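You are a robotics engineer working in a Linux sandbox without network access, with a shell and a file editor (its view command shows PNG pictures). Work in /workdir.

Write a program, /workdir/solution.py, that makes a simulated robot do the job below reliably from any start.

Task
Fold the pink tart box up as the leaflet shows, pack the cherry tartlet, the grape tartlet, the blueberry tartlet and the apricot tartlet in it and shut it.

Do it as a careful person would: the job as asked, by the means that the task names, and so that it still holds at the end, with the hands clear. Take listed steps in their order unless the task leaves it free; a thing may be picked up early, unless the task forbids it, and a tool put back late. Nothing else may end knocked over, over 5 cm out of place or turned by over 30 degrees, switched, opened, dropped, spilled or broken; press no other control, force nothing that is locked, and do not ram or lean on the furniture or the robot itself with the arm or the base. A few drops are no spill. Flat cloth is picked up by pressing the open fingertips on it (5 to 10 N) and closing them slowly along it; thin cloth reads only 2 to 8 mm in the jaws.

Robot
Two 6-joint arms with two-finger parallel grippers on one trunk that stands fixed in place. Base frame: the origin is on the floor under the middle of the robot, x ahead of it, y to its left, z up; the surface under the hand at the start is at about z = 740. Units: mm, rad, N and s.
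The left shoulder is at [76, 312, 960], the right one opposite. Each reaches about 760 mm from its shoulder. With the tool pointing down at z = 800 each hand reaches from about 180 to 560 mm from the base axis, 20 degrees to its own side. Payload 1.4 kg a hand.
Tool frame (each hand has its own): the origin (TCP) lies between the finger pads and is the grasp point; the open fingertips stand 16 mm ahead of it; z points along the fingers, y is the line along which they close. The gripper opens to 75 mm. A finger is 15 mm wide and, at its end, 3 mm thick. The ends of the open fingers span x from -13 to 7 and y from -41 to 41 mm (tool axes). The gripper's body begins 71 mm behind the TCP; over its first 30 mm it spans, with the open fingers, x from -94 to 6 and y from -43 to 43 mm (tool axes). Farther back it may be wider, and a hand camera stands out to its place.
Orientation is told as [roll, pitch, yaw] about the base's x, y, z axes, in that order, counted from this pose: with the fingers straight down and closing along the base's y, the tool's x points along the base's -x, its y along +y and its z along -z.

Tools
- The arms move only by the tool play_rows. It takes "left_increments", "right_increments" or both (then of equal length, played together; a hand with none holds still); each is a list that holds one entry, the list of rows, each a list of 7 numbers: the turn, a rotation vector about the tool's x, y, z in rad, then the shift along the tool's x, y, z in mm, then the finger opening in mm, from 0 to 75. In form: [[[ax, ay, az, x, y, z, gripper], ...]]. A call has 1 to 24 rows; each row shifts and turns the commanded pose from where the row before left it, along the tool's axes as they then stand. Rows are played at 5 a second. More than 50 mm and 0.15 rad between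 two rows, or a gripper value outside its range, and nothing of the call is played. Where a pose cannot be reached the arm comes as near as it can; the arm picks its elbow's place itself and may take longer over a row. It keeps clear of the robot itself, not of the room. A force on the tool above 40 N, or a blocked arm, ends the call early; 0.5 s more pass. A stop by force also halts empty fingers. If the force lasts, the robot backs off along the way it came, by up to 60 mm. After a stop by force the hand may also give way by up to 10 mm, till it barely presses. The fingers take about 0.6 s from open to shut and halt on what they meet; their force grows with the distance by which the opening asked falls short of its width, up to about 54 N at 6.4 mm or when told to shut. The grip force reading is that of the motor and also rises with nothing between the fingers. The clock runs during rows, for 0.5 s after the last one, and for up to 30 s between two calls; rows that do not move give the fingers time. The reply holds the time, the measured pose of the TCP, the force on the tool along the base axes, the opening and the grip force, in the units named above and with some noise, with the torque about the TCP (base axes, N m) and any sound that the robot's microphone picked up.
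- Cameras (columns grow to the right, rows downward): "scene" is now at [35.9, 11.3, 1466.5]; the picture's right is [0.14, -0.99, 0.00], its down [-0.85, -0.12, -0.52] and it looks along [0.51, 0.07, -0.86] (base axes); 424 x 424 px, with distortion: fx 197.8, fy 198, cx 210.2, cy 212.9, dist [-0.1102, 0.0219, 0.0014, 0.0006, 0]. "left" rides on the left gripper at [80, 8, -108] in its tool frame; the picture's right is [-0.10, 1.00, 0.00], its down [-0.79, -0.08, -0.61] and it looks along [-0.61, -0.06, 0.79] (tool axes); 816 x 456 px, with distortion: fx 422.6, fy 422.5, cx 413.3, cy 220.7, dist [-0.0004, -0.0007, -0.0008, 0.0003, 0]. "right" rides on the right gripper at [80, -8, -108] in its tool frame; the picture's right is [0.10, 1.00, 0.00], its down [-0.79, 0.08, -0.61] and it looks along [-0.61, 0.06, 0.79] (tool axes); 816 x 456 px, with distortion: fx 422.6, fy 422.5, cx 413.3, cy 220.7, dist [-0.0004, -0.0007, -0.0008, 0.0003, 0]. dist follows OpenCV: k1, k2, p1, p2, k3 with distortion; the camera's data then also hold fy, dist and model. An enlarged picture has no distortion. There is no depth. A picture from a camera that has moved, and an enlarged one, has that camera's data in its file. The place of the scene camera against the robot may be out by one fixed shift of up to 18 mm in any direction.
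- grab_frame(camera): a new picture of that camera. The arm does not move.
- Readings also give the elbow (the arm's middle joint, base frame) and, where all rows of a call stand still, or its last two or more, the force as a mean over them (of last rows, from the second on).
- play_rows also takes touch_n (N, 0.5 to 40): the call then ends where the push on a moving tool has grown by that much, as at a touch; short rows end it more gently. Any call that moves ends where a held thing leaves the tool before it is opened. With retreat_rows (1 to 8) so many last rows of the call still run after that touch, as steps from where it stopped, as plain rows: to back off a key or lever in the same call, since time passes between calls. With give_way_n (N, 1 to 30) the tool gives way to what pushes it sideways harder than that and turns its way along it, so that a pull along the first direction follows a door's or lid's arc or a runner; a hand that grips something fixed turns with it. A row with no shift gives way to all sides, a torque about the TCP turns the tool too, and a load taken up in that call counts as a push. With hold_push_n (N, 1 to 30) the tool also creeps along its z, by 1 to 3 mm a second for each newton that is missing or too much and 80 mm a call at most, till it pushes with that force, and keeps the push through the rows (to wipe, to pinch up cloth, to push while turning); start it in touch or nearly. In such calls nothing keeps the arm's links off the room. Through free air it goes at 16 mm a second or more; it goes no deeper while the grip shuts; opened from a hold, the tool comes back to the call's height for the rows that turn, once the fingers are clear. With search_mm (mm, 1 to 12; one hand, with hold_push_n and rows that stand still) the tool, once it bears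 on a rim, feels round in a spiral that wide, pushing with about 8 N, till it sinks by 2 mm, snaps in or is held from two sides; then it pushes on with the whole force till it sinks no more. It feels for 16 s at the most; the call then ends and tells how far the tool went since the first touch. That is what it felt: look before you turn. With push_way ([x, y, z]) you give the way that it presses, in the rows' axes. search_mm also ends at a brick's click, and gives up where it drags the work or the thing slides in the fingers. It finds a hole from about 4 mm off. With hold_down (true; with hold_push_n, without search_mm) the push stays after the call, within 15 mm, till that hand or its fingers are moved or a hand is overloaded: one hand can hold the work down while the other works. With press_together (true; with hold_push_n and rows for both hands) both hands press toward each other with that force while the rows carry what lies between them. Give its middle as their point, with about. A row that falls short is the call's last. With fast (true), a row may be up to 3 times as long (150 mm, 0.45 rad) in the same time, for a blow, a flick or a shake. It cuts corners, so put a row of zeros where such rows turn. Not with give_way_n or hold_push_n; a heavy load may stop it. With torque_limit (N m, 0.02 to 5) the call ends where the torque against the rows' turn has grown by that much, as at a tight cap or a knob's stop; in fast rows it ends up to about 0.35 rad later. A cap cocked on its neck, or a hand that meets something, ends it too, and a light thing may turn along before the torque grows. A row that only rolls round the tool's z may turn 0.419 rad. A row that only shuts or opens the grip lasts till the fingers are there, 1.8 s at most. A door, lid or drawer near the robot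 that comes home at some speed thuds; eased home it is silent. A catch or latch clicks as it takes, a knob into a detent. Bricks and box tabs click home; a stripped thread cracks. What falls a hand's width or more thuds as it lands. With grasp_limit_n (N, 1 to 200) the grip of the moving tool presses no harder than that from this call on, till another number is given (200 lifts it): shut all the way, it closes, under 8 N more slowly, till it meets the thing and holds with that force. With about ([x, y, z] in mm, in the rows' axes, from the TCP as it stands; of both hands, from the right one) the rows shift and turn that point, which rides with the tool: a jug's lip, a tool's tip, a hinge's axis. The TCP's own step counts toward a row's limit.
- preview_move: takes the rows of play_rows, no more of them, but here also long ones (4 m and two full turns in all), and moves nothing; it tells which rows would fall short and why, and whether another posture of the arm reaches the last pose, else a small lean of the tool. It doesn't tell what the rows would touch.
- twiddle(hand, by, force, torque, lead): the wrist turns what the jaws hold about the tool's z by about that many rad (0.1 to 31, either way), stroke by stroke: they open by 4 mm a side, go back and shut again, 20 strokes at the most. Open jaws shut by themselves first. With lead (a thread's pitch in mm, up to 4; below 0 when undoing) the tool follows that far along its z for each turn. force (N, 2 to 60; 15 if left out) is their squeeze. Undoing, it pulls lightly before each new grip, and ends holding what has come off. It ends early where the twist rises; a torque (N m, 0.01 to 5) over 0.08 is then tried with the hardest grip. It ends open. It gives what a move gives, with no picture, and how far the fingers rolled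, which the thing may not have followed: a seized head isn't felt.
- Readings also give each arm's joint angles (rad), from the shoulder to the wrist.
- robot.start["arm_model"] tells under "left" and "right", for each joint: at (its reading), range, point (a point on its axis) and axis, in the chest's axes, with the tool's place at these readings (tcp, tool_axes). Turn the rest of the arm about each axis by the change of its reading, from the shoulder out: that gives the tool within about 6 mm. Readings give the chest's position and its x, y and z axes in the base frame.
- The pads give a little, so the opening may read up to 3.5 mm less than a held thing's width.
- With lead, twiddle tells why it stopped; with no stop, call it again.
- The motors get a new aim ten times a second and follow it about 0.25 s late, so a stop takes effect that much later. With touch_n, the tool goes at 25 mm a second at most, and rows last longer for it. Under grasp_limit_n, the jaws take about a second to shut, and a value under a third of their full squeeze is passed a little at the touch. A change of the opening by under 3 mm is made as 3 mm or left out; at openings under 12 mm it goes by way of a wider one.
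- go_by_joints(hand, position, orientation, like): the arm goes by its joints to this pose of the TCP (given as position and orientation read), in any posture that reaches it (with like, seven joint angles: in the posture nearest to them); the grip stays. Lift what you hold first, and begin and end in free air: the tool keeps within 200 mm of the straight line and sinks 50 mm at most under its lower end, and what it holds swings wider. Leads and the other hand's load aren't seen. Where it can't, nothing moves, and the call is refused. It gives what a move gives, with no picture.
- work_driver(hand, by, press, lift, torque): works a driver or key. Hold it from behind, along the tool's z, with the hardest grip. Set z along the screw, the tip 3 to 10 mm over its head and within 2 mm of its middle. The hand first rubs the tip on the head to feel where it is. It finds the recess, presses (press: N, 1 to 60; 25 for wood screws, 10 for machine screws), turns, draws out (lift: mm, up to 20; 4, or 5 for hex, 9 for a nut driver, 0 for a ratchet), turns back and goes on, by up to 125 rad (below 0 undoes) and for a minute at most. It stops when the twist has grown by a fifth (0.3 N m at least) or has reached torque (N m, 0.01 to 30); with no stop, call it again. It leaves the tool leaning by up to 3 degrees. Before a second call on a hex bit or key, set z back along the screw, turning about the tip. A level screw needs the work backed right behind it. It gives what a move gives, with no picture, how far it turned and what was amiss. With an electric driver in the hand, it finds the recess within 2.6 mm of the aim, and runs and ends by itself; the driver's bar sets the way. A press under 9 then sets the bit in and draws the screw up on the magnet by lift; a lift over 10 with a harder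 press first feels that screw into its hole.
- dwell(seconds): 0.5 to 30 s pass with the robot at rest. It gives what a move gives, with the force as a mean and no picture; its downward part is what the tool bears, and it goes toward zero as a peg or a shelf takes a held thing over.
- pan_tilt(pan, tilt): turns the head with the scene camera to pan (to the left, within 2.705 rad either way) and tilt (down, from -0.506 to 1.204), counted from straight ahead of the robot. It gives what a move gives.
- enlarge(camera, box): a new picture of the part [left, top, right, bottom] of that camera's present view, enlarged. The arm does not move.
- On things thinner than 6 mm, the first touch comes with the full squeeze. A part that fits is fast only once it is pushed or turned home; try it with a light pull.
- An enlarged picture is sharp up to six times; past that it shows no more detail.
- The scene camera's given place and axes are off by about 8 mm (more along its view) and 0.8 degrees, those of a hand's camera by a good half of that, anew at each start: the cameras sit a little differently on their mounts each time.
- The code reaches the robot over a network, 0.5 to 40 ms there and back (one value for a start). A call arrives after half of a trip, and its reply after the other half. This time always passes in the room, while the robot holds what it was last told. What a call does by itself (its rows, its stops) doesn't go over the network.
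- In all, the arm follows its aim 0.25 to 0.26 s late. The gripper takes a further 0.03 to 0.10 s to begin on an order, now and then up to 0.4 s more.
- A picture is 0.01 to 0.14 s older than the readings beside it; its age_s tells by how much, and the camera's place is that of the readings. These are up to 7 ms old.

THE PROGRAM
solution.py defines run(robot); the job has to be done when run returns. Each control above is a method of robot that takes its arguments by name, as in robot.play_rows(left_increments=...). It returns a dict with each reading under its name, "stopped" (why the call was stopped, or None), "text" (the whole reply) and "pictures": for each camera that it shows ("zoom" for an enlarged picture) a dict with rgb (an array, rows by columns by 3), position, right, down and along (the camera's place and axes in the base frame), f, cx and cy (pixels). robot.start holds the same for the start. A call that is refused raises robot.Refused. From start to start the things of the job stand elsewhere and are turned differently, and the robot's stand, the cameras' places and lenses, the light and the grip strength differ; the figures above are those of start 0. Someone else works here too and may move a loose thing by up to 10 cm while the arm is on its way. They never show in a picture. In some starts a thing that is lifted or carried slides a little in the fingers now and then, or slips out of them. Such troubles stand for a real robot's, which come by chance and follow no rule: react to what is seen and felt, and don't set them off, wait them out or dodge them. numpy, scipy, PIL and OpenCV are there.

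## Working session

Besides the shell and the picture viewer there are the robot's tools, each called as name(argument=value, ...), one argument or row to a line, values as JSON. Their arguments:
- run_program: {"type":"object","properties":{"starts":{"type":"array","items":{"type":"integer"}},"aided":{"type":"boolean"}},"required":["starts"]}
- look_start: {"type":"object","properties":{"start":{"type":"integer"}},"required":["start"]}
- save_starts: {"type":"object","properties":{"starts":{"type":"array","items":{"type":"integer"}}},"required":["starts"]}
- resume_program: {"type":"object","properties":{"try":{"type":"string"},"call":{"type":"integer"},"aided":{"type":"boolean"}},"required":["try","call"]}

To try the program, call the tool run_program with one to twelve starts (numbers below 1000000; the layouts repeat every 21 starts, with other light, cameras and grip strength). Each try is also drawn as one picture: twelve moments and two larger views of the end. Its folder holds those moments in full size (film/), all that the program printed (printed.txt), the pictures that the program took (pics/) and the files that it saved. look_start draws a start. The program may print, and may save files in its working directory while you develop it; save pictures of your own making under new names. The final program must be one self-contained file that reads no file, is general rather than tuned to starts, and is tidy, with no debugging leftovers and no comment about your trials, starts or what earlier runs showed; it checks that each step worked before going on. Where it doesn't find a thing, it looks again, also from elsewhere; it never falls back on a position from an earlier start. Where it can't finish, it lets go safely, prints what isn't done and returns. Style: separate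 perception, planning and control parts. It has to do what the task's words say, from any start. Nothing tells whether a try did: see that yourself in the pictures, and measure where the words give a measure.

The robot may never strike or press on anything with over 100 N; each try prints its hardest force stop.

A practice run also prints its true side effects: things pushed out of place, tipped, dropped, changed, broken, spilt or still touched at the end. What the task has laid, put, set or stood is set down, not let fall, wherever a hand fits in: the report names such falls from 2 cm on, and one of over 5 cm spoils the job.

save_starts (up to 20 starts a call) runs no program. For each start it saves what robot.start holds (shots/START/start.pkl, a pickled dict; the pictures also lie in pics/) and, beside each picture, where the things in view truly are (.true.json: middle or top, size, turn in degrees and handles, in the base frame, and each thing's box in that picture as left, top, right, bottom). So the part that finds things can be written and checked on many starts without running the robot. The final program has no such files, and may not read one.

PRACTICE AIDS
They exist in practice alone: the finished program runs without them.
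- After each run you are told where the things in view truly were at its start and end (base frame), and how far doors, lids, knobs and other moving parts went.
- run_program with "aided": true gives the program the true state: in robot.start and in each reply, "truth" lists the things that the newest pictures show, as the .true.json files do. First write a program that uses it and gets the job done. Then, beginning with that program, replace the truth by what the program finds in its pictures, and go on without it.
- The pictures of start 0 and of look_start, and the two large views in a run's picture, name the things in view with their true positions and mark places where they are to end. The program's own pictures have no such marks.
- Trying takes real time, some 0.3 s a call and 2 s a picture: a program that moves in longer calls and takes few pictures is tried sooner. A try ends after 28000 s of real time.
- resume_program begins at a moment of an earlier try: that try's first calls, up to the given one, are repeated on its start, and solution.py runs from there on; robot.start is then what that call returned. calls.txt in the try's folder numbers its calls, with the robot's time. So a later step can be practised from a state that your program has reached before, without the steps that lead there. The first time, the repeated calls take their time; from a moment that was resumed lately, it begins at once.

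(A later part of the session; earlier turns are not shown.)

```bash
cd /workdir && wc -l src/*.py dev/*.py && sed -n '/def take_tartlet/,/def pack_all/p' src/e_job.py
```

```text
   226 src/a_geometry.py
   624 src/b_perception.py
   313 src/c_planning.py
   323 src/d_control.py
   813 src/e_job.py
    26 dev/an1.py
    39 dev/an2.py
    38 dev/blk.py
    14 dev/brief.py
    16 dev/coll.py
   116 dev/dbg.py
    54 dev/dry.py
     6 dev/e.py
    25 dev/e_grip.py
     6 dev/e_main.py
    25 dev/ev.py
    60 dev/fing.py
    68 dev/flat.py
    45 dev/handtarts.py
    12 dev/headtarts.py
    44 dev/kin.py
    75 dev/lib0.py
    22 dev/looks.py
    61 dev/marg.py
    22 dev/mont.py
    23 dev/pin.py
    14 dev/reach.py
     9 dev/sheet.py
    28 dev/strain.py
     9 dev/tarts.py
    25 dev/util.py
  3181 total
    def take_tartlet(self, kind, lean, heading):
        """Returns whether the tartlet was where it had been seen, and is now held."""
        motion, arm, expected = self.motion, self.arms["left"], self.loose.pop(kind)
        motion.travel("left", viewing(expected, lean, heading), WIDEST)
        for above, span, within in ((24, 140, 28), (0, 60, 8)):
            seen = kind in self.see_tartlets("left", expected, span) and kind in self.loose
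            if not seen or np.linalg.norm(self.loose[kind][:2] - expected[:2]) > within or not clears_trunk(at_tartlet(self.loose[kind] + 6 * EX, lean, heading)):
                return False
            expected = self.loose[kind]
            self.lower_to(at_tartlet(expected, lean, heading, above), 72)
        motion.squeeze("left", RELEASED)
        for _ in range(3):
            motion.squeeze("left", 0, GENTLE, 7)
            if arm.opening < 49.7:
                break
        print('  held', arm.opening, arm.grip_force, self.R.tart(kind))
        self.vacated.append(self.loose.pop(kind))
        self.eyes.carrying = True
        if not self.holds_tartlet():
            raise Failed("the fingers did not close on it")
        return True

    def set_down_tartlet(self, goal, lean, heading):
        """Carry the held tartlet low over the table to where goal tells its rim is to be, and let go of it there."""
        motion = self.motion

        def over_goal(above):
            return at_tartlet(goal(), lean, heading, above)

        lifted, hover = pose(position=EZ * 34) @ motion.aim("left"), over_goal(CARRIED)
        way = np.linalg.norm((hover - lifted)[:2, 3]) + 1
        motion.move("left", Step(lifted, speed=50))
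        motion.regain("left")
        motion.move("left", Step(pose(position=-EZ * 10) @ blend(lifted, hover, max(1 - 170 / way, 0)), speed=110),
                    Step(pose(position=EZ * 4) @ blend(hover, pose(lifted[:3, :3], (*lifted[:2, 3], hover[2, 3])), min(130 / way, 1))), Step(hover, speed=80))
        if not self.holds_tartlet():
            raise Failed("it slipped out of the fingers")
        if self.eyes.look("left") < 0.55 and self.place_in_box(goal()) is not None:
            self.find_box(AT_WHOLE)
            raise Failed("the box has moved")
        print('  over', self.R.tart(self.kind))
        self.lower_to(over_goal(24), tries=3)
        self.lower_to(over_goal(0), speed=30, within=1.8)
        print('  down', self.R.tart(self.kind))
        motion.squeeze("left", RELEASED, GENTLE, 4)
        self.eyes.carrying = False
        motion.move("left", Step(over_goal(25), speed=40), Step(over_goal(55), speed=70),
                    Step(viewing(goal() + 10 * EZ, lean, heading), WIDEST), grasp_limit_n=200)
        self.see_tartlets("left", goal(), 110, with_box=True)
        print('  set', self.R.tart(self.kind))

    def move_tartlet(self, kind, goal, lean, taking, setting):
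        """Take a tartlet and set it down; if that is cut short twice, put it back."""
        self.kind = kind
        if not self.take_tartlet(kind, lean, taking):
            return self.motion.squeeze("left", 72)
        for place, heading in ((goal, setting), (goal, setting), (self.vacated[-1].copy, taking)):
            try:
                return self.set_down_tartlet(place, lean, heading)
            except Failed as trouble:
                if not self.holds_tartlet():
                    raise
                print(f"Carrying the {kind} tartlet: {trouble}.")
        raise Failed("it could not be set down")

    def pack(self, kind, place):
        for attempt in range(7):
            if kind not in self.loose and kind not in self.packed:
                self.search_for(kind, hand_first=attempt % 3 == 2)
            if kind in self.packed:
                return
            move = self.choose_move(kind, place)
            try:
                self.move_tartlet(kind, *move)
            except Failed as trouble:
                print(f"Moving the {kind} tartlet: {trouble}.")
                self.loose.pop(kind, None)
                self.eyes.carrying = False
                self.recover("left")

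    def pack_all(self):
```

```bash
cd /workdir && grep -n "def \|^class " src/e_job.py && cat dev/e.py && cat mk.sh
```

```text
34:class Job:
35:    def __init__(self, robot):
42:    def tasks(self):
44:        def above(angle, *creases):
58:    def carry_out(self, words, act, is_done, view):
73:    def at(self, place, z, x, point=TIP):
76:    def angle(self, *creases):
79:    def is_parked(self, hand):
82:    def park(self, hand):
87:    def recover(self, hand):
91:    def withdraw(self):
98:    def look(self, hand, scans=()):
102:    def survey(self, view):
112:    def find_box(self, view):
121:    def get_ready(self):
130:    def calibrate(self, hand):
137:    def is_near(self, goal, within):
140:    def slide_blank(self, goal, within=10):
157:    def move_box(self, goal, within):
178:    def pinch_side(self, crease, along):
180:        def room(tool):
193:    def prise(self, pinch, width, steepest, hooked):
211:    def eased(self, pinch, *place, **more):
217:    def foot_at(self, pinch):
220:    def tilt_up(self, pinch, width, rest, bend, steepest):
238:    def fold_over(self, pinch, crease, width, rest, bend, steepest):
256:    def descent(self, pinch, tilt, foot):
260:    def ascent(self, pinch, tilt, x):
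263:    def leave(self, pinch, tilt, x, press):
269:    def crease(self, crease, along, width, wanted, enough, loose=False):
295:    def fold_wings(self):
304:    def placed(self, place, rotation, point=TIP):
307:    def hold(self, hand, place, rotation):
313:    def let_go(self, hand):
317:    def press_side(self, side, rotation):
333:    def raise_sides(self):
347:    def grip_side(self, side, angle, along):
358:    def leave_side(self):
364:    def turn_ear(self, hand, ear, rotation):
365:        def plan():
378:    def turn_front_ears(self):
387:    def turn_back_ears(self):
396:    def shifted(self, tool, way):
400:    def look_at_start(self, hand, plan, above=70):
406:    def back_out(self, steps):
412:    def raise_front(self):
431:    def seat_tabs(self, hand):
435:        def at_height(height):
458:    def roll_front(self):
475:    def press_rim(self):
497:    def lock_front(self):
506:    def raise_back(self):
529:    def place_in_box(self, rim):
534:    def see_tartlets(self, source, middle, span, with_box=False):
546:    def search_for(self, kind, hand_first):
547:        def from_head():
551:        def from_hand():
562:    def ways_to(self, rim, lean, opening, kind):
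575:    def choose_grasp(self, kind, goal):
587:    def choose_move(self, kind, place):
589:        def in_box():
599:    def holds_tartlet(self):
602:    def lower_to(self, tool, opening=None, speed=50, within=1.5, tries=2):
608:    def take_tartlet(self, kind, lean, heading):
630:    def set_down_tartlet(self, goal, lean, heading):
634:        def over_goal(above):
659:    def move_tartlet(self, kind, goal, lean, taking, setting):
673:    def pack(self, kind, place):
688:    def pack_all(self):
701:    def clamp_box(self):
705:        def tool():
715:    def unclamp_box(self):
722:    def lower_lid(self):
736:    def lid_rise(self, lever):
741:    def guide_flap(self, lowering, lever):
752:    def look_at_flap(self, lever, scans=()):
756:    def tuck_flap(self):
759:        def plan():
780:    def press_lid(self):
790:    def shut(self):
802:def run(robot):
def exp(J,n):
    tasks=J.tasks()
    for k in range(getattr(J,'stage',0),len(tasks)):
        J.R.verbose=k>0; J.carry_out(*tasks[k]); J.stage=k+1; mark(J,tasks[k][0])
        if k==STOP: raise Failed('stop')
STOP=99
#!/bin/bash
cd /workdir; cat src/[a-z]_*.py dev/dbg.py dev/e.py > solution.py; python3 solution.py; date
```

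```bash
cd /workdir && sed -n '1,176p' src/e_job.py
```

```text
# ======================================================================================
# The job
# ======================================================================================

PARKED = {hand: pose(turn([0, -0.1, 0]) @ POINTING_DOWN, (230, s * 430, 950)) for hand, s in (("left", 1), ("right", -1))}
VIEWS = {"right": [((-90, -60, 190), (0.2, 0.05, -1), (-1, 0, 0)), ((-60, -60, 100), (0.1, 0.1, -1), (-1, 0, 0)),
                   ((-40, 0, 70), (0.3, 0.2, -1), (-0.3, -1, 0)), ((-60, -20, 70), (0.1, 0.3, -1), (-0.5, 1, 0))],
         "left": [((-70, 120, 190), (0.3, -0.4, -1), (-1, 0.3, 0)), ((-40, 100, 100), (0.3, -0.3, -1), (-1, 0.3, 0)),
                  ((-40, 70, 70), (0.3, -0.5, -1), (0, 1, 0)), ((-60, 80, 70), (0.4, -0.3, -1), (-1, -0.4, 0))]}
WORK_PLACE, PACKING_PLACE = (397, -188), (380, -125)
SURVEYS = [at_tartlet(vec(*place), lean, heading) for place, lean, heading in (
    ((265, 240, 990), -0.05, 0), ((330, 180, 980), -0.05, -0.2), ((400, 150, 930), 0, -0.3), ((380, 330, 960), 0, 0), ((330, 40, 900), 0, -0.7))]
HEAD_TARGETS = ((400, -40), (400, -300), (400, 300))
SIDES, WINGS = ("near side", "far side"), ("near wing", "far wing")
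FRONT_EARS, BACK_EARS = ("far front ear", "near front ear"), ("near back ear", "far back ear")

EAR_SCANS = [scan(([ear], -0.9, 1.9)) for ear in FRONT_EARS + BACK_EARS]
FLAP_SCAN = [scan((["flap"], 0.2, 1.9))]
LOCKED = dict.fromkeys(("front", "rim", "inner"), np.pi / 2)

# What the head looks at to check a task: a point on the box's long axis, a radius round it, and the creases to scan.
AT_BASE = 20, 190, []
AT_SIDES = 0, 190, [scan(([side], 0, 2)) for side in SIDES] + EAR_SCANS
AT_EARS = 0, 180, EAR_SCANS
AT_FRONT = 10, 180, [scan((["front"], 0, 1.06), (["rim", "inner"], 0.03, 1.25)) + [LOCKED]] + EAR_SCANS[2:]
AT_BACK_EARS = -30, 170, EAR_SCANS[2:]
AT_WINGS = -190, 190, [scan(([crease], 0, 2)) for crease in (*WINGS, "flap")]
AT_LID = -70, 230, [scan((["back"], 0.03, 1.65), (["lid"], -0.04, 1.65))]
AT_WHOLE = -70, 260, []


class Job:
    def __init__(self, robot):
        self.motion = Motion(robot)
        self.arms, self.tracker = self.motion.arms, self.motion.tracker
        self.eyes = Eyes(robot, self.arms, self.tracker)
        self.loose, self.packed, self.vacated = {}, {}, []
        self.calibrated, self.rim_pressed = set(), False

    def tasks(self):
        """Each task's words, its action, the test that it is done, and the view that this test goes by."""
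        def above(angle, *creases):
            return min(self.angle(crease) for crease in creases) > angle

        return [("lay the blank ready", self.get_ready, lambda: len(self.calibrated) == 2, AT_BASE),
                ("raise the side walls", self.raise_sides, lambda: above(1.47, *SIDES), AT_SIDES),
                ("turn in the front ears", self.turn_front_ears, lambda: above(1.2, *FRONT_EARS), AT_EARS),
                ("raise the front wall", self.raise_front, lambda: above(0.65, "front"), AT_FRONT),
                ("lock the front wall", self.lock_front, lambda: self.rim_pressed and self.tracker.is_locked(), AT_FRONT),
                ("turn in the back ears", self.turn_back_ears, lambda: above(1.2, *BACK_EARS), AT_BACK_EARS),
                ("fold the lid's flap and wings", self.fold_wings, lambda: above(0.88, "flap") and above(1.5, *WINGS), AT_WINGS),
                ("raise the back wall", self.raise_back, lambda: above(0.3, "back"), AT_LID),
                ("pack the tartlets", self.pack_all, lambda: len(self.packed) == len(TARTLETS), AT_WHOLE),
                ("shut the lid", self.shut, lambda: self.angle("back", "lid") > 3.05, AT_LID)]

    def carry_out(self, words, act, is_done, view):
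        for _ in range(4):
            if is_done():
                return
            try:
                act()
            except Failed as trouble:
                print(f"Trying to {words}: {trouble}.")
                self.withdraw()
            self.survey(view)
        if not is_done():
            raise Failed("it did not work in four tries")

    # ---- common moves and looks ----

    def at(self, place, z, x, point=TIP):
        return pointing(self.tracker.box(), place, z, x, point)

    def angle(self, *creases):
        return sum(self.tracker.angles()[crease] for crease in creases)

    def is_parked(self, hand):
        return np.linalg.norm(self.motion.aim(hand)[:3, 3] - PARKED[hand][:3, 3]) < 50

    def park(self, hand):
        if not self.is_parked(hand):
            top = np.vstack(outlines(self.tracker.panels()))[:, 2].max() - TABLE
            self.motion.travel(hand, PARKED[hand], clear=np.clip(top + 20, 75, 190 if hand == "right" else 110))

    def recover(self, hand):
        """After a move that was cut short: let go, rise, and make the commanded pose known again."""
        self.motion.get_clear(hand, min(WIDEST, self.arms[hand].opening + 20))

    def withdraw(self):
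        """Take both hands off the work; one that holds it down goes last."""
        for hand in sorted(HANDS, key=lambda hand: self.arms[hand].push.any()):
            if not self.is_parked(hand):
                self.recover(hand)
        self.tracker.disturb(10, 0.06)

    def look(self, hand, scans=()):
        if self.eyes.look(hand, scans) < 0.55:
            raise Failed("the box does not look as expected")

    def survey(self, view):
        """With both hands out of the way, look at the box from the head."""
        for hand in HANDS:
            self.park(hand)
        self.tracker.disturb(4, 0.03)
        if self.eyes.wide is None or self.eyes.look_from_head(*view) < 0.65:
            self.find_box(view)
        for crease in HELD_BY_TABS if self.tracker.is_locked() else ():
            self.tracker.expect(crease, np.pi / 2, 0.012)

    def find_box(self, view):
        for target in HEAD_TARGETS:
            self.eyes.turn_head(target)
            if self.eyes.find_box() and self.eyes.look_from_head(-70, 300, view[2]) > 0.4 and self.eyes.look_from_head(*view) > 0.55:
                return
        raise Failed("the box was not found")

    # ---- getting ready ----

    def get_ready(self):
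        for hand in HANDS:
            self.motion.jump(hand, self.motion.posture(hand, PARKED[hand]))
        self.find_box(AT_BASE)
        self.calibrate("right")
        self.slide_blank(WORK_PLACE)
        self.park("right")
        self.calibrate("left")

    def calibrate(self, hand):
        """Learn an arm's errors from several views of the box."""
        for k, view in enumerate(VIEWS[hand]):
            self.motion.travel(hand, self.at(*view), WIDEST)
            self.look(hand) if k else self.eyes.check_mount(hand)
        self.calibrated.add(hand)

    def is_near(self, goal, within):
        return max(np.linalg.norm(self.tracker.box()[:2, 3] - goal), 180 * abs(self.tracker.get("box")[5])) < within

    def slide_blank(self, goal, within=10):
        """Draw the flat box over the table by two fingertips pressed on its base."""
        motion = self.motion
        for attempt in range(6):
            if self.is_near(goal, within * (1 if attempt < 3 else 2)):
                return
            way, twist = vec(*goal, TABLE) - self.tracker.box()[:3, 3], np.clip(-self.tracker.get("box")[5], -0.5, 0.5)
            first, above = (self.at((0, -62, z), -EZ, -EX) for z in (3, 14))
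            last = pose(position=1.25 * way + 4 * unit(way)) @ turn_about(self.tracker.box()[:3, 3], EZ * twist) @ first
            motion.travel("right", above, WIDEST)
            motion.move("right", Step(first, speed=30), Step(first, push=-8 * EZ, rows=3),
                        Step(first, push=4 * unit(way) - 9 * EZ), Step(last, push=5 * unit(way) - 9 * EZ, speed=70, rows=2))
            self.let_go("right")
            self.park("right")
            self.find_box(AT_BASE)
        raise Failed("the box could not be drawn into reach")

    def move_box(self, goal, within):
        """Move the box by one of its raised side walls."""
        motion = self.motion
        for attempt in range(4):
            if self.is_near(goal, within * (1 if attempt < 2 else 2)):
                return
            self.park("left")
            box, there = self.tracker.box(), pose(position=(*goal, TABLE))
            self.grip_side("near side" if box[0, 3] > 370 else "far side", np.pi / 2, 10)
            tool = there @ np.linalg.inv(box) @ motion.aim("right")
            motion.move("right", Step(tool, speed=60))
            motion.settle("right", tool, 2)
            self.leave_side()
            way, twist = (there - box)[:2, 3], -self.tracker.get("box")[5]
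            self.tracker.disturb(3 + 0.1 * np.linalg.norm(way), 0.04 + 0.2 * abs(twist), (*way, twist))
            motion.travel("right", self.at(*VIEWS["right"][0]), WIDEST)
            self.look("right")
        raise Failed("the box could not be moved into reach")

    # ---- folding with one hand ----
```

```bash
cd /workdir && sed -n '525,607p;686,813p' src/e_job.py
```

```text
        self.tracker.expect("back", 0.57, 0.1)

    # ---- packing ----

    def place_in_box(self, rim):
        """Where a tartlet is in box axes; None if it is outside."""
        inside = apply(np.linalg.inv(self.tracker.box()), rim)
        return inside if np.abs(inside[:2]).max() < HALF_WIDTH - 18 else None

    def see_tartlets(self, source, middle, span, with_box=False):
        """Note the tartlets that a camera shows within a span of a place; those in the box, in its axes."""
        found = self.eyes.see_tartlets(source, middle, span, with_box)
        for kind, rim in found.items():
            self.loose.pop(kind, None)
            self.packed.pop(kind, None)
            if self.place_in_box(rim) is None:
                self.loose[kind] = rim
            else:
                self.packed[kind] = self.place_in_box(rim)
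        return found

    def search_for(self, kind, hand_first):
        def from_head():
            self.park("left")
            return any(kind in self.see_tartlets("head", middle, span) for middle, span in ((vec(430, 240, TABLE), 300), (box[:3, 3], 220)))

        def from_hand():
            for view in (viewing(apply(box, (0, 0, 70)), 0.5, -0.9), *SURVEYS):
                self.motion.travel("left", view, WIDEST, 110)
                if kind in self.see_tartlets("left", vec(420, 100), 400):
                    return True
            return False

        box = self.tracker.box()
        if not (from_hand() or from_head() if hand_first else from_head() or from_hand()):
            raise Failed("it was not found")

    def ways_to(self, rim, lean, opening, kind):
        """For each heading at which the left hand can lean so over a tartlet: the room that it has there."""
        chain, poses = self.arms["left"].chain, self.tracker.panels()
        rims = {**self.loose, **{other: apply(poses["base"], place) for other, place in self.packed.items()}}
        others = [place for other, place in rims.items() if other != kind]
        straight, ways = np.arctan2(*(rim - chain.points[0])[1::-1]), {}
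        for heading in straight + np.arange(-1.5, 1.51, 0.15):
            tools = at_tartlet(rim, lean, heading), at_tartlet(rim, lean, heading, CARRIED), viewing(rim, lean, heading)
            postures = (self.motion.posture("left", tool) for tool in tools)
            if all(map(clears_trunk, tools)) and all(q is not None and chain.margin(q) > 0.12 and q[2] > 0.45 for q in postures):
                ways[heading] = min(room_around(tools[0], opening, poses, others), 10) - abs(heading - straight)
        return ways

    def choose_grasp(self, kind, goal):
        """The hand's lean, and its headings when it takes a tartlet and when it sets it down; None if there is no way."""
        choices = []
        for lean in np.arange(-0.4, 0.66, 0.08):
            setting = self.ways_to(goal, lean, RELEASED, kind)
            taking = setting and self.ways_to(self.loose[kind], lean, 70, kind)
            if taking:
                room = min(max(taking.values()), max(setting.values()))
                choices.append((room - 4 * abs(lean), lean, max(taking, key=taking.get), max(setting, key=setting.get)))
        print('  grasp', kind, choices and np.round(max(choices), 2))
        return max(choices)[1:] if choices else None

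    def choose_move(self, kind, place):
        """Where a tartlet goes next, and with which grasp: to its place in the box, or first to where another one stood."""
        def in_box():
            return apply(self.tracker.box(), (*place, CARD + TART_HEIGHT))

        free = [spot for spot in self.vacated if all(np.linalg.norm(spot - rim) > 65 for rim in self.loose.values())]
        for goal in (in_box, *(spot.copy for spot in sorted(free, key=lambda spot: abs(spot[0] - 400)))):
            grasp = self.choose_grasp(kind, goal())
            if grasp:
                return goal, *grasp
        raise Failed("it is out of reach")

    def holds_tartlet(self):
        return self.eyes.carrying and 36 < self.arms["left"].opening < 52

    def lower_to(self, tool, opening=None, speed=50, within=1.5, tries=2):
        self.motion.move("left", Step(tool, opening, speed=speed))
        self.motion.settle("left", tool, within, tries)
        if self.motion.tool("left")[2, 3] > tool[2, 3] + 8:
            raise Failed("something is in the way")

                self.recover("left")

    def pack_all(self):
        if not self.packed:
            self.move_box(PACKING_PLACE, 14)
            self.park("right")
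        for kind, place in zip(TARTLETS, PLACES):
            try:
                self.pack(kind, place)
            except Failed as trouble:
                print(f"Packing the {kind} tartlet: {trouble}.")
                self.loose.pop(kind, None)

    # ---- shutting ----

    def clamp_box(self):
        """Take the near side wall between the left hand's jaws and press the box onto the table by it."""
        motion = self.motion

        def tool():
            return astride(self.tracker.box(), "near side", np.pi / 2, 40, 33, 0.9, 1)

        motion.travel("left", self.shifted(tool(), vec(0, 25, 45)), 26)
        self.look("left")
        motion.move("left", Step(tool(), speed=60))
        motion.settle("left", tool(), 2)
        motion.squeeze("left", 0, 25, 6)
        motion.move("left", Step(tool(), push=-7 * EZ, rows=3))

    def unclamp_box(self):
        motion, tool = self.motion, self.motion.tool("left")
        motion.move("left", Step(tool, rows=3))
        motion.squeeze("left", 20)
        motion.move("left", Step(self.shifted(tool, vec(0, 25, 28))), Step(self.shifted(tool, vec(0, 110, 40))),
                    Step(self.placed((0, 170, 110), leaning(0.95))))

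    def lower_lid(self):
        motion = self.motion
        self.clamp_box()
        steps = plan_lower(self.tracker.box(), self.tracker.angles())
        motion.travel("right", self.shifted(steps[0].tool, vec(0, -35, 0)), 0, 190)
        reached = motion.follow("right", steps[:14], 10)
        self.unclamp_box()
        if len(reached + motion.follow("right", steps[len(reached):], 10)) < len(steps):
            raise Failed("the lid does not come down")
        self.tracker.expect("back", 1.53, 0.04)
        self.tracker.expect("lid", 1.22, 0.04)
        self.tracker.disturb(6, 0.04, (0, 3, 0))
        self.eyes.look("left")

    def lid_rise(self, lever):
        """How steeply the lid slopes up under the right hand's fingers."""
        level = on_lid(self.tracker.box(), self.tracker.angles(), 0, lever).tool
        return np.arcsin(np.clip((apply(self.motion.tool("right"), TIP) - apply(level, TIP))[2] / lever, -1, 1))

    def guide_flap(self, lowering, lever):
        """Take the lid down while the left fingers guide its flap.  Returns whether it came down without thrusting them aside."""
        motion = self.motion
        for pair in lowering:
            motion.play({hand: motion.track_of(hand, [step]) for hand, step in zip(HANDS, pair)}, trimmed=["left"])
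            if (apply(motion.tool("left"), TIP) - apply(motion.aim("left"), TIP)) @ self.tracker.box()[:3, 1] > 5.5:
                return False
            if self.lid_rise(lever) < 0.225:
                break
        return self.lid_rise(lever) < 0.235

    def look_at_flap(self, lever, scans=()):
        self.tracker.expect("lid", np.pi / 2 - self.lid_rise(lever), 0.04)
        self.eyes.look("left", scans)

    def tuck_flap(self):
        motion, rise, lever, scans = self.motion, 0.43, 100, ()

        def plan():
            return plan_tuck(self.tracker.box(), self.tracker.angles(), rise, lever, deeper)

        for deeper in (0, 3, -2, 6):
            motion.follow("right", [on_lid(self.tracker.box(), self.tracker.angles(), rise, lever)], 6, 2.5)
            motion.move("left", Step(self.shifted(plan()[0][0][0].tool, vec(0, 30, 0)), 60))
            self.look_at_flap(lever, scans)
            motion.follow_both(plan()[0], 8, 3.5)
            self.tracker.disturb(3, 0.02)
            self.tracker.expect("flap", 1.8, 0.15)
            self.look_at_flap(lever)
            down, scans = self.guide_flap(plan()[1], lever), FLAP_SCAN
            print('slope', self.lid_rise(lever), down)
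            motion.move("right", on_lid(self.tracker.box(), self.tracker.angles(), self.lid_rise(lever) if down else rise, lever, 3 if down else 1))
            motion.move("left", Step(self.shifted(motion.aim("left"), vec(0, 60, 10)), rows=4))
            self.tracker.disturb(4, 0.03)
            self.look_at_flap(lever, scans)
            if down and self.angle("flap") > 1.35:
                return
        raise Failed("the lid's flap does not go in")

    def press_lid(self):
        motion = self.motion
        steps = [on_lid(self.tracker.box(), self.tracker.angles(), rise, 100, 4) for rise in (0.12, 0.05, -0.02, -0.06)]
        motion.follow("right", steps, 8, 2.5)
        motion.call("dwell", seconds=5)
        motion.move("right", Step(self.shifted(steps[-1].tool, 3 * EZ), rows=3), Step(self.shifted(steps[-1].tool, vec(0, -90, 110))))
        motion.call("dwell", seconds=5)
        self.tracker.expect("lid", np.pi / 2, 0.04)
        self.tracker.expect("flap", np.pi / 2, 0.04)

    def shut(self):
        if self.angle("back", "lid") < 2.9:
            if self.angle("back", "lid") < 1.2:
                self.move_box(PACKING_PLACE, 28)
                self.park("right")
            self.lower_lid()
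            self.tuck_flap()
        else:
            self.motion.travel("right", on_lid(self.tracker.box(), self.tracker.angles(), 0.4, 100).tool, 0, 130)
        self.press_lid()


def run(robot):
    job = Job(robot)
    tasks = job.tasks()
    for number, task in enumerate(tasks):
        try:
            job.carry_out(*task)
        except Failed as trouble:
            job.withdraw()
            print(f"Could not {task[0]}: {trouble}.")
            print("Not done: " + "; ".join(words for words, *_ in tasks[number:]) + ".")
            return
    print("The box is folded, packed and shut.")
```

```bash
cd /workdir && cat src/d_control.py
```

```text
# ======================================================================================
# Control
# ======================================================================================

STIFFNESS = vec(80, 80, 80, 10, 10, 10)
BACKLASH = vec(0.0033, 0.0012, 0.0005, 0.0015, 0.0024, 0.0022)
SLUGGISH = vec(0, 0, 0, 0.5, 0.5, 0.5)
MOST_LAG, MOST_LAG_TURN = 88.0, 0.28
ROW_TIME = 0.2
FELL_SHORT = "as far as the arm can"
RESERVE = vec(0.08, 0.08, 0.4, 0.08, 0.08, 0.08)


class Arm:
    """What is known of one arm: its readings, its commanded posture and its joints' friction."""

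    def __init__(self, start, hand):
        self.hand, self.chain = hand, Chain(start, hand)
        self.ahead = vec(0.005, 0.019, 0.008, 0.012, 0.0145, 0.012)
        self.astern = -vec(0.005, 0.025, 0.018, 0.014, 0.0145, 0.012)
        self.command = self.chain.zero.copy()
        self.lead, self.push, self.trim = np.zeros((3, 6))
        self.read(start)
        self.goal, self.grip, self.unsure = self.q.copy(), min(WIDEST, self.opening), False

    def read(self, reply):
        rotation = Rotation.from_euler("xyz", reply[f"{self.hand}_orientation"]).as_matrix() @ POINTING_DOWN
        rough = vec(*reply[f"{self.hand}_joint angles"])[Chain.USED]
        self.motors = self.chain.solve(pose(rotation, reply[f"{self.hand}_position"]), rough)[0]
        self.strain = self.command - self.motors
        self.q = self.motors - BACKLASH * self.leaning(self.strain)
        self.opening, self.grip_force = reply[f"{self.hand}_opening"], reply[f"{self.hand}_grip_force"]
        self.force = vec(*reply[f"{self.hand}_contact_force"])

    def leaning(self, strain):
        return np.clip((2 * strain - self.ahead - self.astern) / (0.7 * (self.ahead - self.astern)), -1, 1)

    def strain_for(self, q, push, trim=0.0):
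        """By how much the joints must be strained to push, kept below what the robot takes for a blocked arm."""
        return (self.chain.torques(q, push[:3], TIP, push[3:]) / STIFFNESS + trim) / max(self.effort(q, push, trim), 1)

    def effort(self, q, push, trim=0.0):
        """How far the tool would lag behind its command in a push, as a share of the most that it may."""
        strain = self.chain.torques(q, push[:3], TIP, push[3:]) / STIFFNESS + trim
        lag = np.linalg.inv(self.chain.forward(q)) @ self.chain.forward(q + strain)
        return max(np.linalg.norm(lag[:3, 3]) / MOST_LAG, np.linalg.norm(turn_of(lag[:3, :3])) / MOST_LAG_TURN)

    def command_for(self, goal, push, following):
        """The posture to command so that the arm, trailing by its friction, comes to the goal and pushes."""
        self.lead = np.clip(self.lead + 6 * (goal - self.goal), self.astern, self.ahead)
        self.goal, self.push = goal, push
        goal = goal + SLUGGISH * (following - goal)
        return goal + self.lead + BACKLASH * self.leaning(self.lead) + self.strain_for(goal, push, self.trim)

    def halt(self, command):
        """Take note that a call was cut short at this commanded posture."""
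        self.command, self.goal = command.copy(), self.q.copy()
        self.lead, self.push, self.trim = np.zeros((3, 6))

    def correct(self, before):
        """After a short move from a posture: take as load what the joints' strain has beyond friction and the push.

        Returns the force of that load.
        """
        spare = self.strain - self.strain_for(self.goal, self.push)
        moved = self.q - before
        lead = np.clip(spare - self.trim, self.astern, self.ahead)
        lead += 0.7 * (np.where(moved > 0, self.ahead, self.astern) - lead) * (np.abs(moved) > 0.002)
        self.trim = spare - lead
        self.lead, self.goal = np.clip(lead + 4 * (self.goal - self.q), self.astern, self.ahead), self.q.copy()
        levers = np.array([self.chain.torques(self.q, axis) for axis in np.eye(3)]).T
        return np.linalg.lstsq(levers / np.sqrt(STIFFNESS)[:, None], self.trim * np.sqrt(STIFFNESS), rcond=None)[0]

    def learn_friction(self, moved):
        """After a move in free air, in which each joint last went by moved."""
        for bound, going in ((self.ahead, moved > 0.008), (self.astern, moved < -0.008)):
            going &= np.abs(self.strain - bound) < 0.015
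            bound[going] += 0.2 * (self.strain - bound)[going]
        self.ahead, self.astern = np.maximum(self.ahead, 0.002), np.minimum(self.astern, -0.002)

    def rows_to(self, command, opening, pieces):
        """Rows for play_rows that take the commanded pose to that of the given posture."""
        before, after, rows = self.chain.forward(self.command), self.chain.forward(command), []
        rotation = turn_of(before[:3, :3].T @ after[:3, :3]) / pieces
        shift = (after[:3, 3] - before[:3, 3]) / pieces
        for k in range(pieces):
            rows.append([*rotation.tolist(), *(shift @ before[:3, :3] @ turn(k * rotation)).tolist(), float(np.clip(opening, 0, WIDEST))])
        self.command, self.grip = command, opening
        return rows

    def pieces_to(self, command):
        step = np.linalg.inv(self.chain.forward(self.command)) @ self.chain.forward(command)
        return int(max(np.linalg.norm(step[:3, 3]) / 48, np.linalg.norm(turn_of(step[:3, :3])) / 0.145)) + 1


class Motion:
    """Moves both arms through true poses."""

    def __init__(self, robot):
        self.robot, self.clicks = robot, 0
        self.arms = {hand: Arm(robot.start, hand) for hand in HANDS}
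        self.tracker = Tracker({hand: arm.chain for hand, arm in self.arms.items()})

    def call(self, control, **arguments):
        try:
            reply = getattr(self.robot, control)(**arguments)
        except self.robot.Refused as refusal:
            raise Failed(f"the robot refused a move ({refusal})") from None
        for hand, arm in self.arms.items():
            arm.read(reply)
            if reply.get("stopped"):
                arm.command = arm.motors.copy()
                arm.read(reply)
            arm.unsure |= any(key.startswith(hand) and FELL_SHORT in key for key in reply)
        self.clicks += str(reply.get("heard")).count("click")
        return reply

    def tool(self, hand):
        """Where the tool truly is."""
        return self.tracker.links(hand, self.arms[hand].q)[0]

    def aim(self, hand):
        """Where the tool was last sent."""
        return self.tracker.links(hand, self.arms[hand].goal)[0]

    def posture(self, hand, tool, near=None):
        """Joint angles for a true pose, or None where the arm cannot get there."""
        chain = self.arms[hand].chain
        q, miss = self.tracker.solve(hand, tool, chain.guess(tool) if near is None else near)
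        if near is None:
            q, miss = self.tracker.solve(hand, tool, (q + np.pi) % (2 * np.pi) - np.pi)
        return q if miss < 1 and chain.margin(q) > 0.04 else None

    def jump(self, hand, q):
        """Go to a posture by the robot's own planner, which also makes the commanded pose known."""
        arm = self.arms[hand]
        goal = arm.chain.forward(q)
        reply = self.call("go_by_joints", hand=hand, position=goal[:3, 3].tolist(), like=np.insert(q, 2, 0).tolist(),
                          orientation=Rotation.from_matrix(goal[:3, :3] @ POINTING_DOWN).as_euler("xyz").tolist())
        arm.command, arm.unsure = q.copy(), False
        arm.read(reply)
        arm.goal, arm.lead, arm.push, arm.trim = arm.q.copy(), arm.strain.copy(), np.zeros(6), np.zeros(6)

    def regain(self, hand):
        """In free air: make the commanded pose known again, if the robot has changed it."""
        if self.arms[hand].unsure:
            self.jump(hand, self.arms[hand].goal)

    def end_of(self, hand, track):
        arm = self.arms[hand]
        return track[-1] if track else (arm.goal, arm.push, arm.grip)

    def track_of(self, hand, steps, after=()):
        """Posture, push and opening for each row of straight moves through the steps."""
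        track = list(after)
        q, push, opening = self.end_of(hand, track)
        tool = self.tracker.links(hand, q)[0]
        for step in steps:
            lead = pose(position=step.point)
            way = max(np.linalg.norm(apply(step.tool, step.point) - apply(tool, step.point)),
                      180 * np.linalg.norm(turn_of(tool[:3, :3].T @ step.tool[:3, :3])))
            count = max(step.rows, int(np.ceil(way / (step.speed * ROW_TIME) - 0.2)))
            opening = opening if step.opening is None else step.opening
            for share in np.arange(1, count + 1) / count:
                q = self.posture(hand, blend(tool @ lead, step.tool @ lead, share) @ np.linalg.inv(lead), q)
                if q is None:
                    raise Failed(f"the {hand} arm cannot reach {np.round(step.tool[:3, 3])}")
                track.append((q, push + share * (step.push - push), opening))
            tool, push = step.tool, step.push
        return track

    def swing_of(self, hand, q, opening=None, after=()):
        """The track of a move by the joints, easing off at its end."""
        chain, (first, _, grip) = self.arms[hand].chain, self.end_of(hand, after)
        way = np.linalg.norm(chain.forward(q)[:3, 3] - chain.forward(first)[:3, 3])
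        count = int(max(way / 32, np.abs(q - first).max() / 0.11)) + 2
        shares = 1 - (1 - np.arange(1, count + 1) / count) ** 1.3
        return [*after, *((first + share * (q - first), np.zeros(6), grip if opening is None else opening) for share in shares)]

    def rise_of(self, hand, q, heights):
        """Postures that have the fingertips that far above where they are at q; the hand turns where a joint runs out."""
        chain, tool, postures = self.arms[hand].chain, self.tracker.links(hand, q)[0], []
        for tip in apply(tool, TIP) + np.outer(heights, EZ):
            for _ in range(6):
                q = np.clip(self.tracker.solve(hand, pose(tool[:3, :3], tip - tool[:3, :3] @ TIP), q)[0], chain.low + RESERVE, chain.high - 0.08)
                tool = self.tracker.links(hand, q)[0]
            postures.append(q)
        return postures

    def get_clear(self, hand, opening):
        """From wherever a move has ended: ease off, open, and rise."""
        arm, heights = self.arms[hand], (2, 4, 6, 12, 25, 40, 60, 80)
        postures = self.rise_of(hand, arm.q, heights)
        with contextlib.suppress(Failed):
            self.play({hand: [(q, arm.push * max(0.0, 1 - height / 6), opening) for q, height in zip(postures, heights)]}, grasp_limit_n=200)
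        with contextlib.suppress(Failed):
            self.jump(hand, postures[-1])

    def travel(self, hand, tool, opening=None, clear=75.0):
        """Go to a pose through free air, crossing with the fingertips at least that high over the table."""
        def rise(q):
            place = self.tracker.links(hand, q)[0]
            lacking = TABLE + clear - min(apply(place, TIP + s * EY * WIDEST / 2)[2] for s in (1, -1))
            return self.rise_of(hand, q, np.linspace(0, lacking, int(lacking / 18) + 2)[1:]) if lacking > 4 else []

        arm, goal = self.arms[hand], self.posture(hand, tool)
        if goal is None:
            raise Failed(f"the {hand} arm cannot reach {np.round(tool[:3, 3])}")
        self.regain(hand)
        descent = [goal, *rise(goal)][::-1]
        track = self.swing_of(hand, descent[0], opening, [(q, np.zeros(6), arm.grip) for q in rise(arm.goal)])
        self.play({hand: track + [(q, *track[-1][1:]) for q in descent[1:]]}, free=True)

    def play(self, tracks, free=False, trimmed=(), again=3, **options):
        """Play the hands' tracks together.  free tells that they touch nothing; trimmed hands go on making up for their load.

        The robot stops when card slides out from between the jaws: then the rest is played, that many times.
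        """
        length = max(len(track) for track in tracks.values())
        rows = {hand: [] for hand in tracks}
        moved = {hand: np.zeros(6) for hand in tracks}
        commands, places = [], []
        for k in range(length):
            due = {}
            for hand, track in tracks.items():
                arm = self.arms[hand]
                q, push, opening = track[min(k, len(track) - 1)]
                if k < len(track):
                    moved[hand] = q - arm.goal
                if hand not in trimmed:
                    arm.trim = arm.trim * (1 - 1 / max(min(length, 3) - k, 1))
                due[hand] = np.clip(arm.command_for(q, push, track[min(k + 1, len(track) - 1)][0]), arm.chain.low + 0.02, arm.chain.high - 0.02), opening
            pieces = max(self.arms[hand].pieces_to(due[hand][0]) for hand in due)
            for hand in due:
                rows[hand] += self.arms[hand].rows_to(*due[hand], pieces)
            commands += [{hand: due[hand][0] for hand in due}] * pieces
            places += [k] * pieces
        for first in range(0, len(commands), 24):
            reply = self.call("play_rows", **{f"{hand}_increments": [rows[hand][first:first + 24]] for hand in rows}, **options)
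            why = reply["stopped"] or next((reply[key] for key in reply if FELL_SHORT in key), None)
            if why:
                number = re.search(r"row (\d+)", why)
                row = min(first + (int(number.group(1)) if number else 24), len(commands)) - 1
                for hand in rows:
                    self.arms[hand].halt(self.arms[hand].motors if reply["stopped"] else commands[row][hand])
                for hand in set(HANDS) - set(rows) if reply["stopped"] else ():
                    self.press_again(hand)
                if "left the tool" not in why or not again:
                    raise Failed(f"a move was cut short ({why})")
                rest = {hand: track[min(places[row], len(track) - 1):] for hand, track in tracks.items()}
                return self.play(rest, again=again - 1, **options)
        if free:
            for hand in tracks:
                self.arms[hand].learn_friction(moved[hand])

    def press_again(self, hand):
        """A stop takes the push from an idle arm too: give it back."""
        arm = self.arms[hand]
        track = [(arm.goal, share * arm.push, arm.grip) for share in (0.5, 1, 1)]
        arm.halt(arm.motors)
        if track[-1][1].any():
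            self.play({hand: track})

    def move(self, hand, *steps, **options):
        self.play({hand: self.track_of(hand, steps)}, **options)

    def squeeze(self, hand, opening, force=200, rows=3):
        """Work the jaws alone."""
        self.arms[hand].grip = opening
        if self.call("play_rows", **{f"{hand}_increments": [[[0.0] * 6 + [opening]] * rows]}, grasp_limit_n=force)["stopped"]:
            for either in HANDS:
                self.press_again(either)

    def follow(self, hand, steps, most, within=np.inf, **options):
        """Go through the steps one by one, making up after each for what resists.

        Returns the steps that were reached, to within that distance, with no more than that much extra force.
        """
        arm = self.arms[hand]
        for count, step in enumerate(steps):
            for _ in range(5):
                before = arm.q
                self.move(hand, step, trimmed=[hand], **options)
                if np.linalg.norm(arm.correct(before)) > most:
                    return steps[:count]
                if np.linalg.norm(apply(self.tool(hand), step.point) - apply(step.tool, step.point)) < within:
                    break
        return steps

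    def follow_both(self, pairs, most, within):
        """Like follow, through pairs of steps for the left and the right hand.  Returns whether all were reached."""
        for pair in pairs:
            for _ in range(4):
                before = {hand: self.arms[hand].q for hand in HANDS}
                self.play({hand: self.track_of(hand, [step]) for hand, step in zip(HANDS, pair)}, trimmed=HANDS)
                if max(np.linalg.norm(self.arms[hand].correct(before[hand])) for hand in HANDS) > most:
                    return False
                if all(np.linalg.norm(apply(self.tool(hand), TIP) - apply(step.tool, TIP)) < within for hand, step in zip(HANDS, pair)):
                    break
        return True

    def retrace(self, hand, steps, **options):
        """Go back through steps, pushing no more."""
        self.move(hand, *(Step(step.tool, step.opening, speed=120) for step in steps[::-1]), **options)

    def settle(self, hand, tool, within=1.2, tries=4):
        """In free air: bring the fingertips to within that distance of where the pose has them."""
        arm = self.arms[hand]
        for attempt in range(tries + 1):
            miss = np.linalg.norm(apply(tool, TIP) - apply(self.tool(hand), TIP))
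            goal = self.posture(hand, tool, arm.q)
            if miss < within or attempt == tries or goal is None:
                return miss
            error = goal - arm.q
            lever = np.abs(arm.chain.torques(arm.q, unit(apply(tool, TIP) - apply(self.tool(hand), TIP)))) * 1000
            going = np.abs(error) * np.maximum(lever, 100) > 0.4
            slack = np.where(error > 0, np.maximum(arm.ahead, arm.strain), np.minimum(arm.astern, arm.strain))
            arm.lead = np.where(going, slack, arm.strain)
            command = np.where(going, goal + slack + BACKLASH * np.sign(error), arm.command)
            arm.goal = goal
            self.call("play_rows", **{f"{hand}_increments": [arm.rows_to(command, arm.grip, arm.pieces_to(command))]})
```

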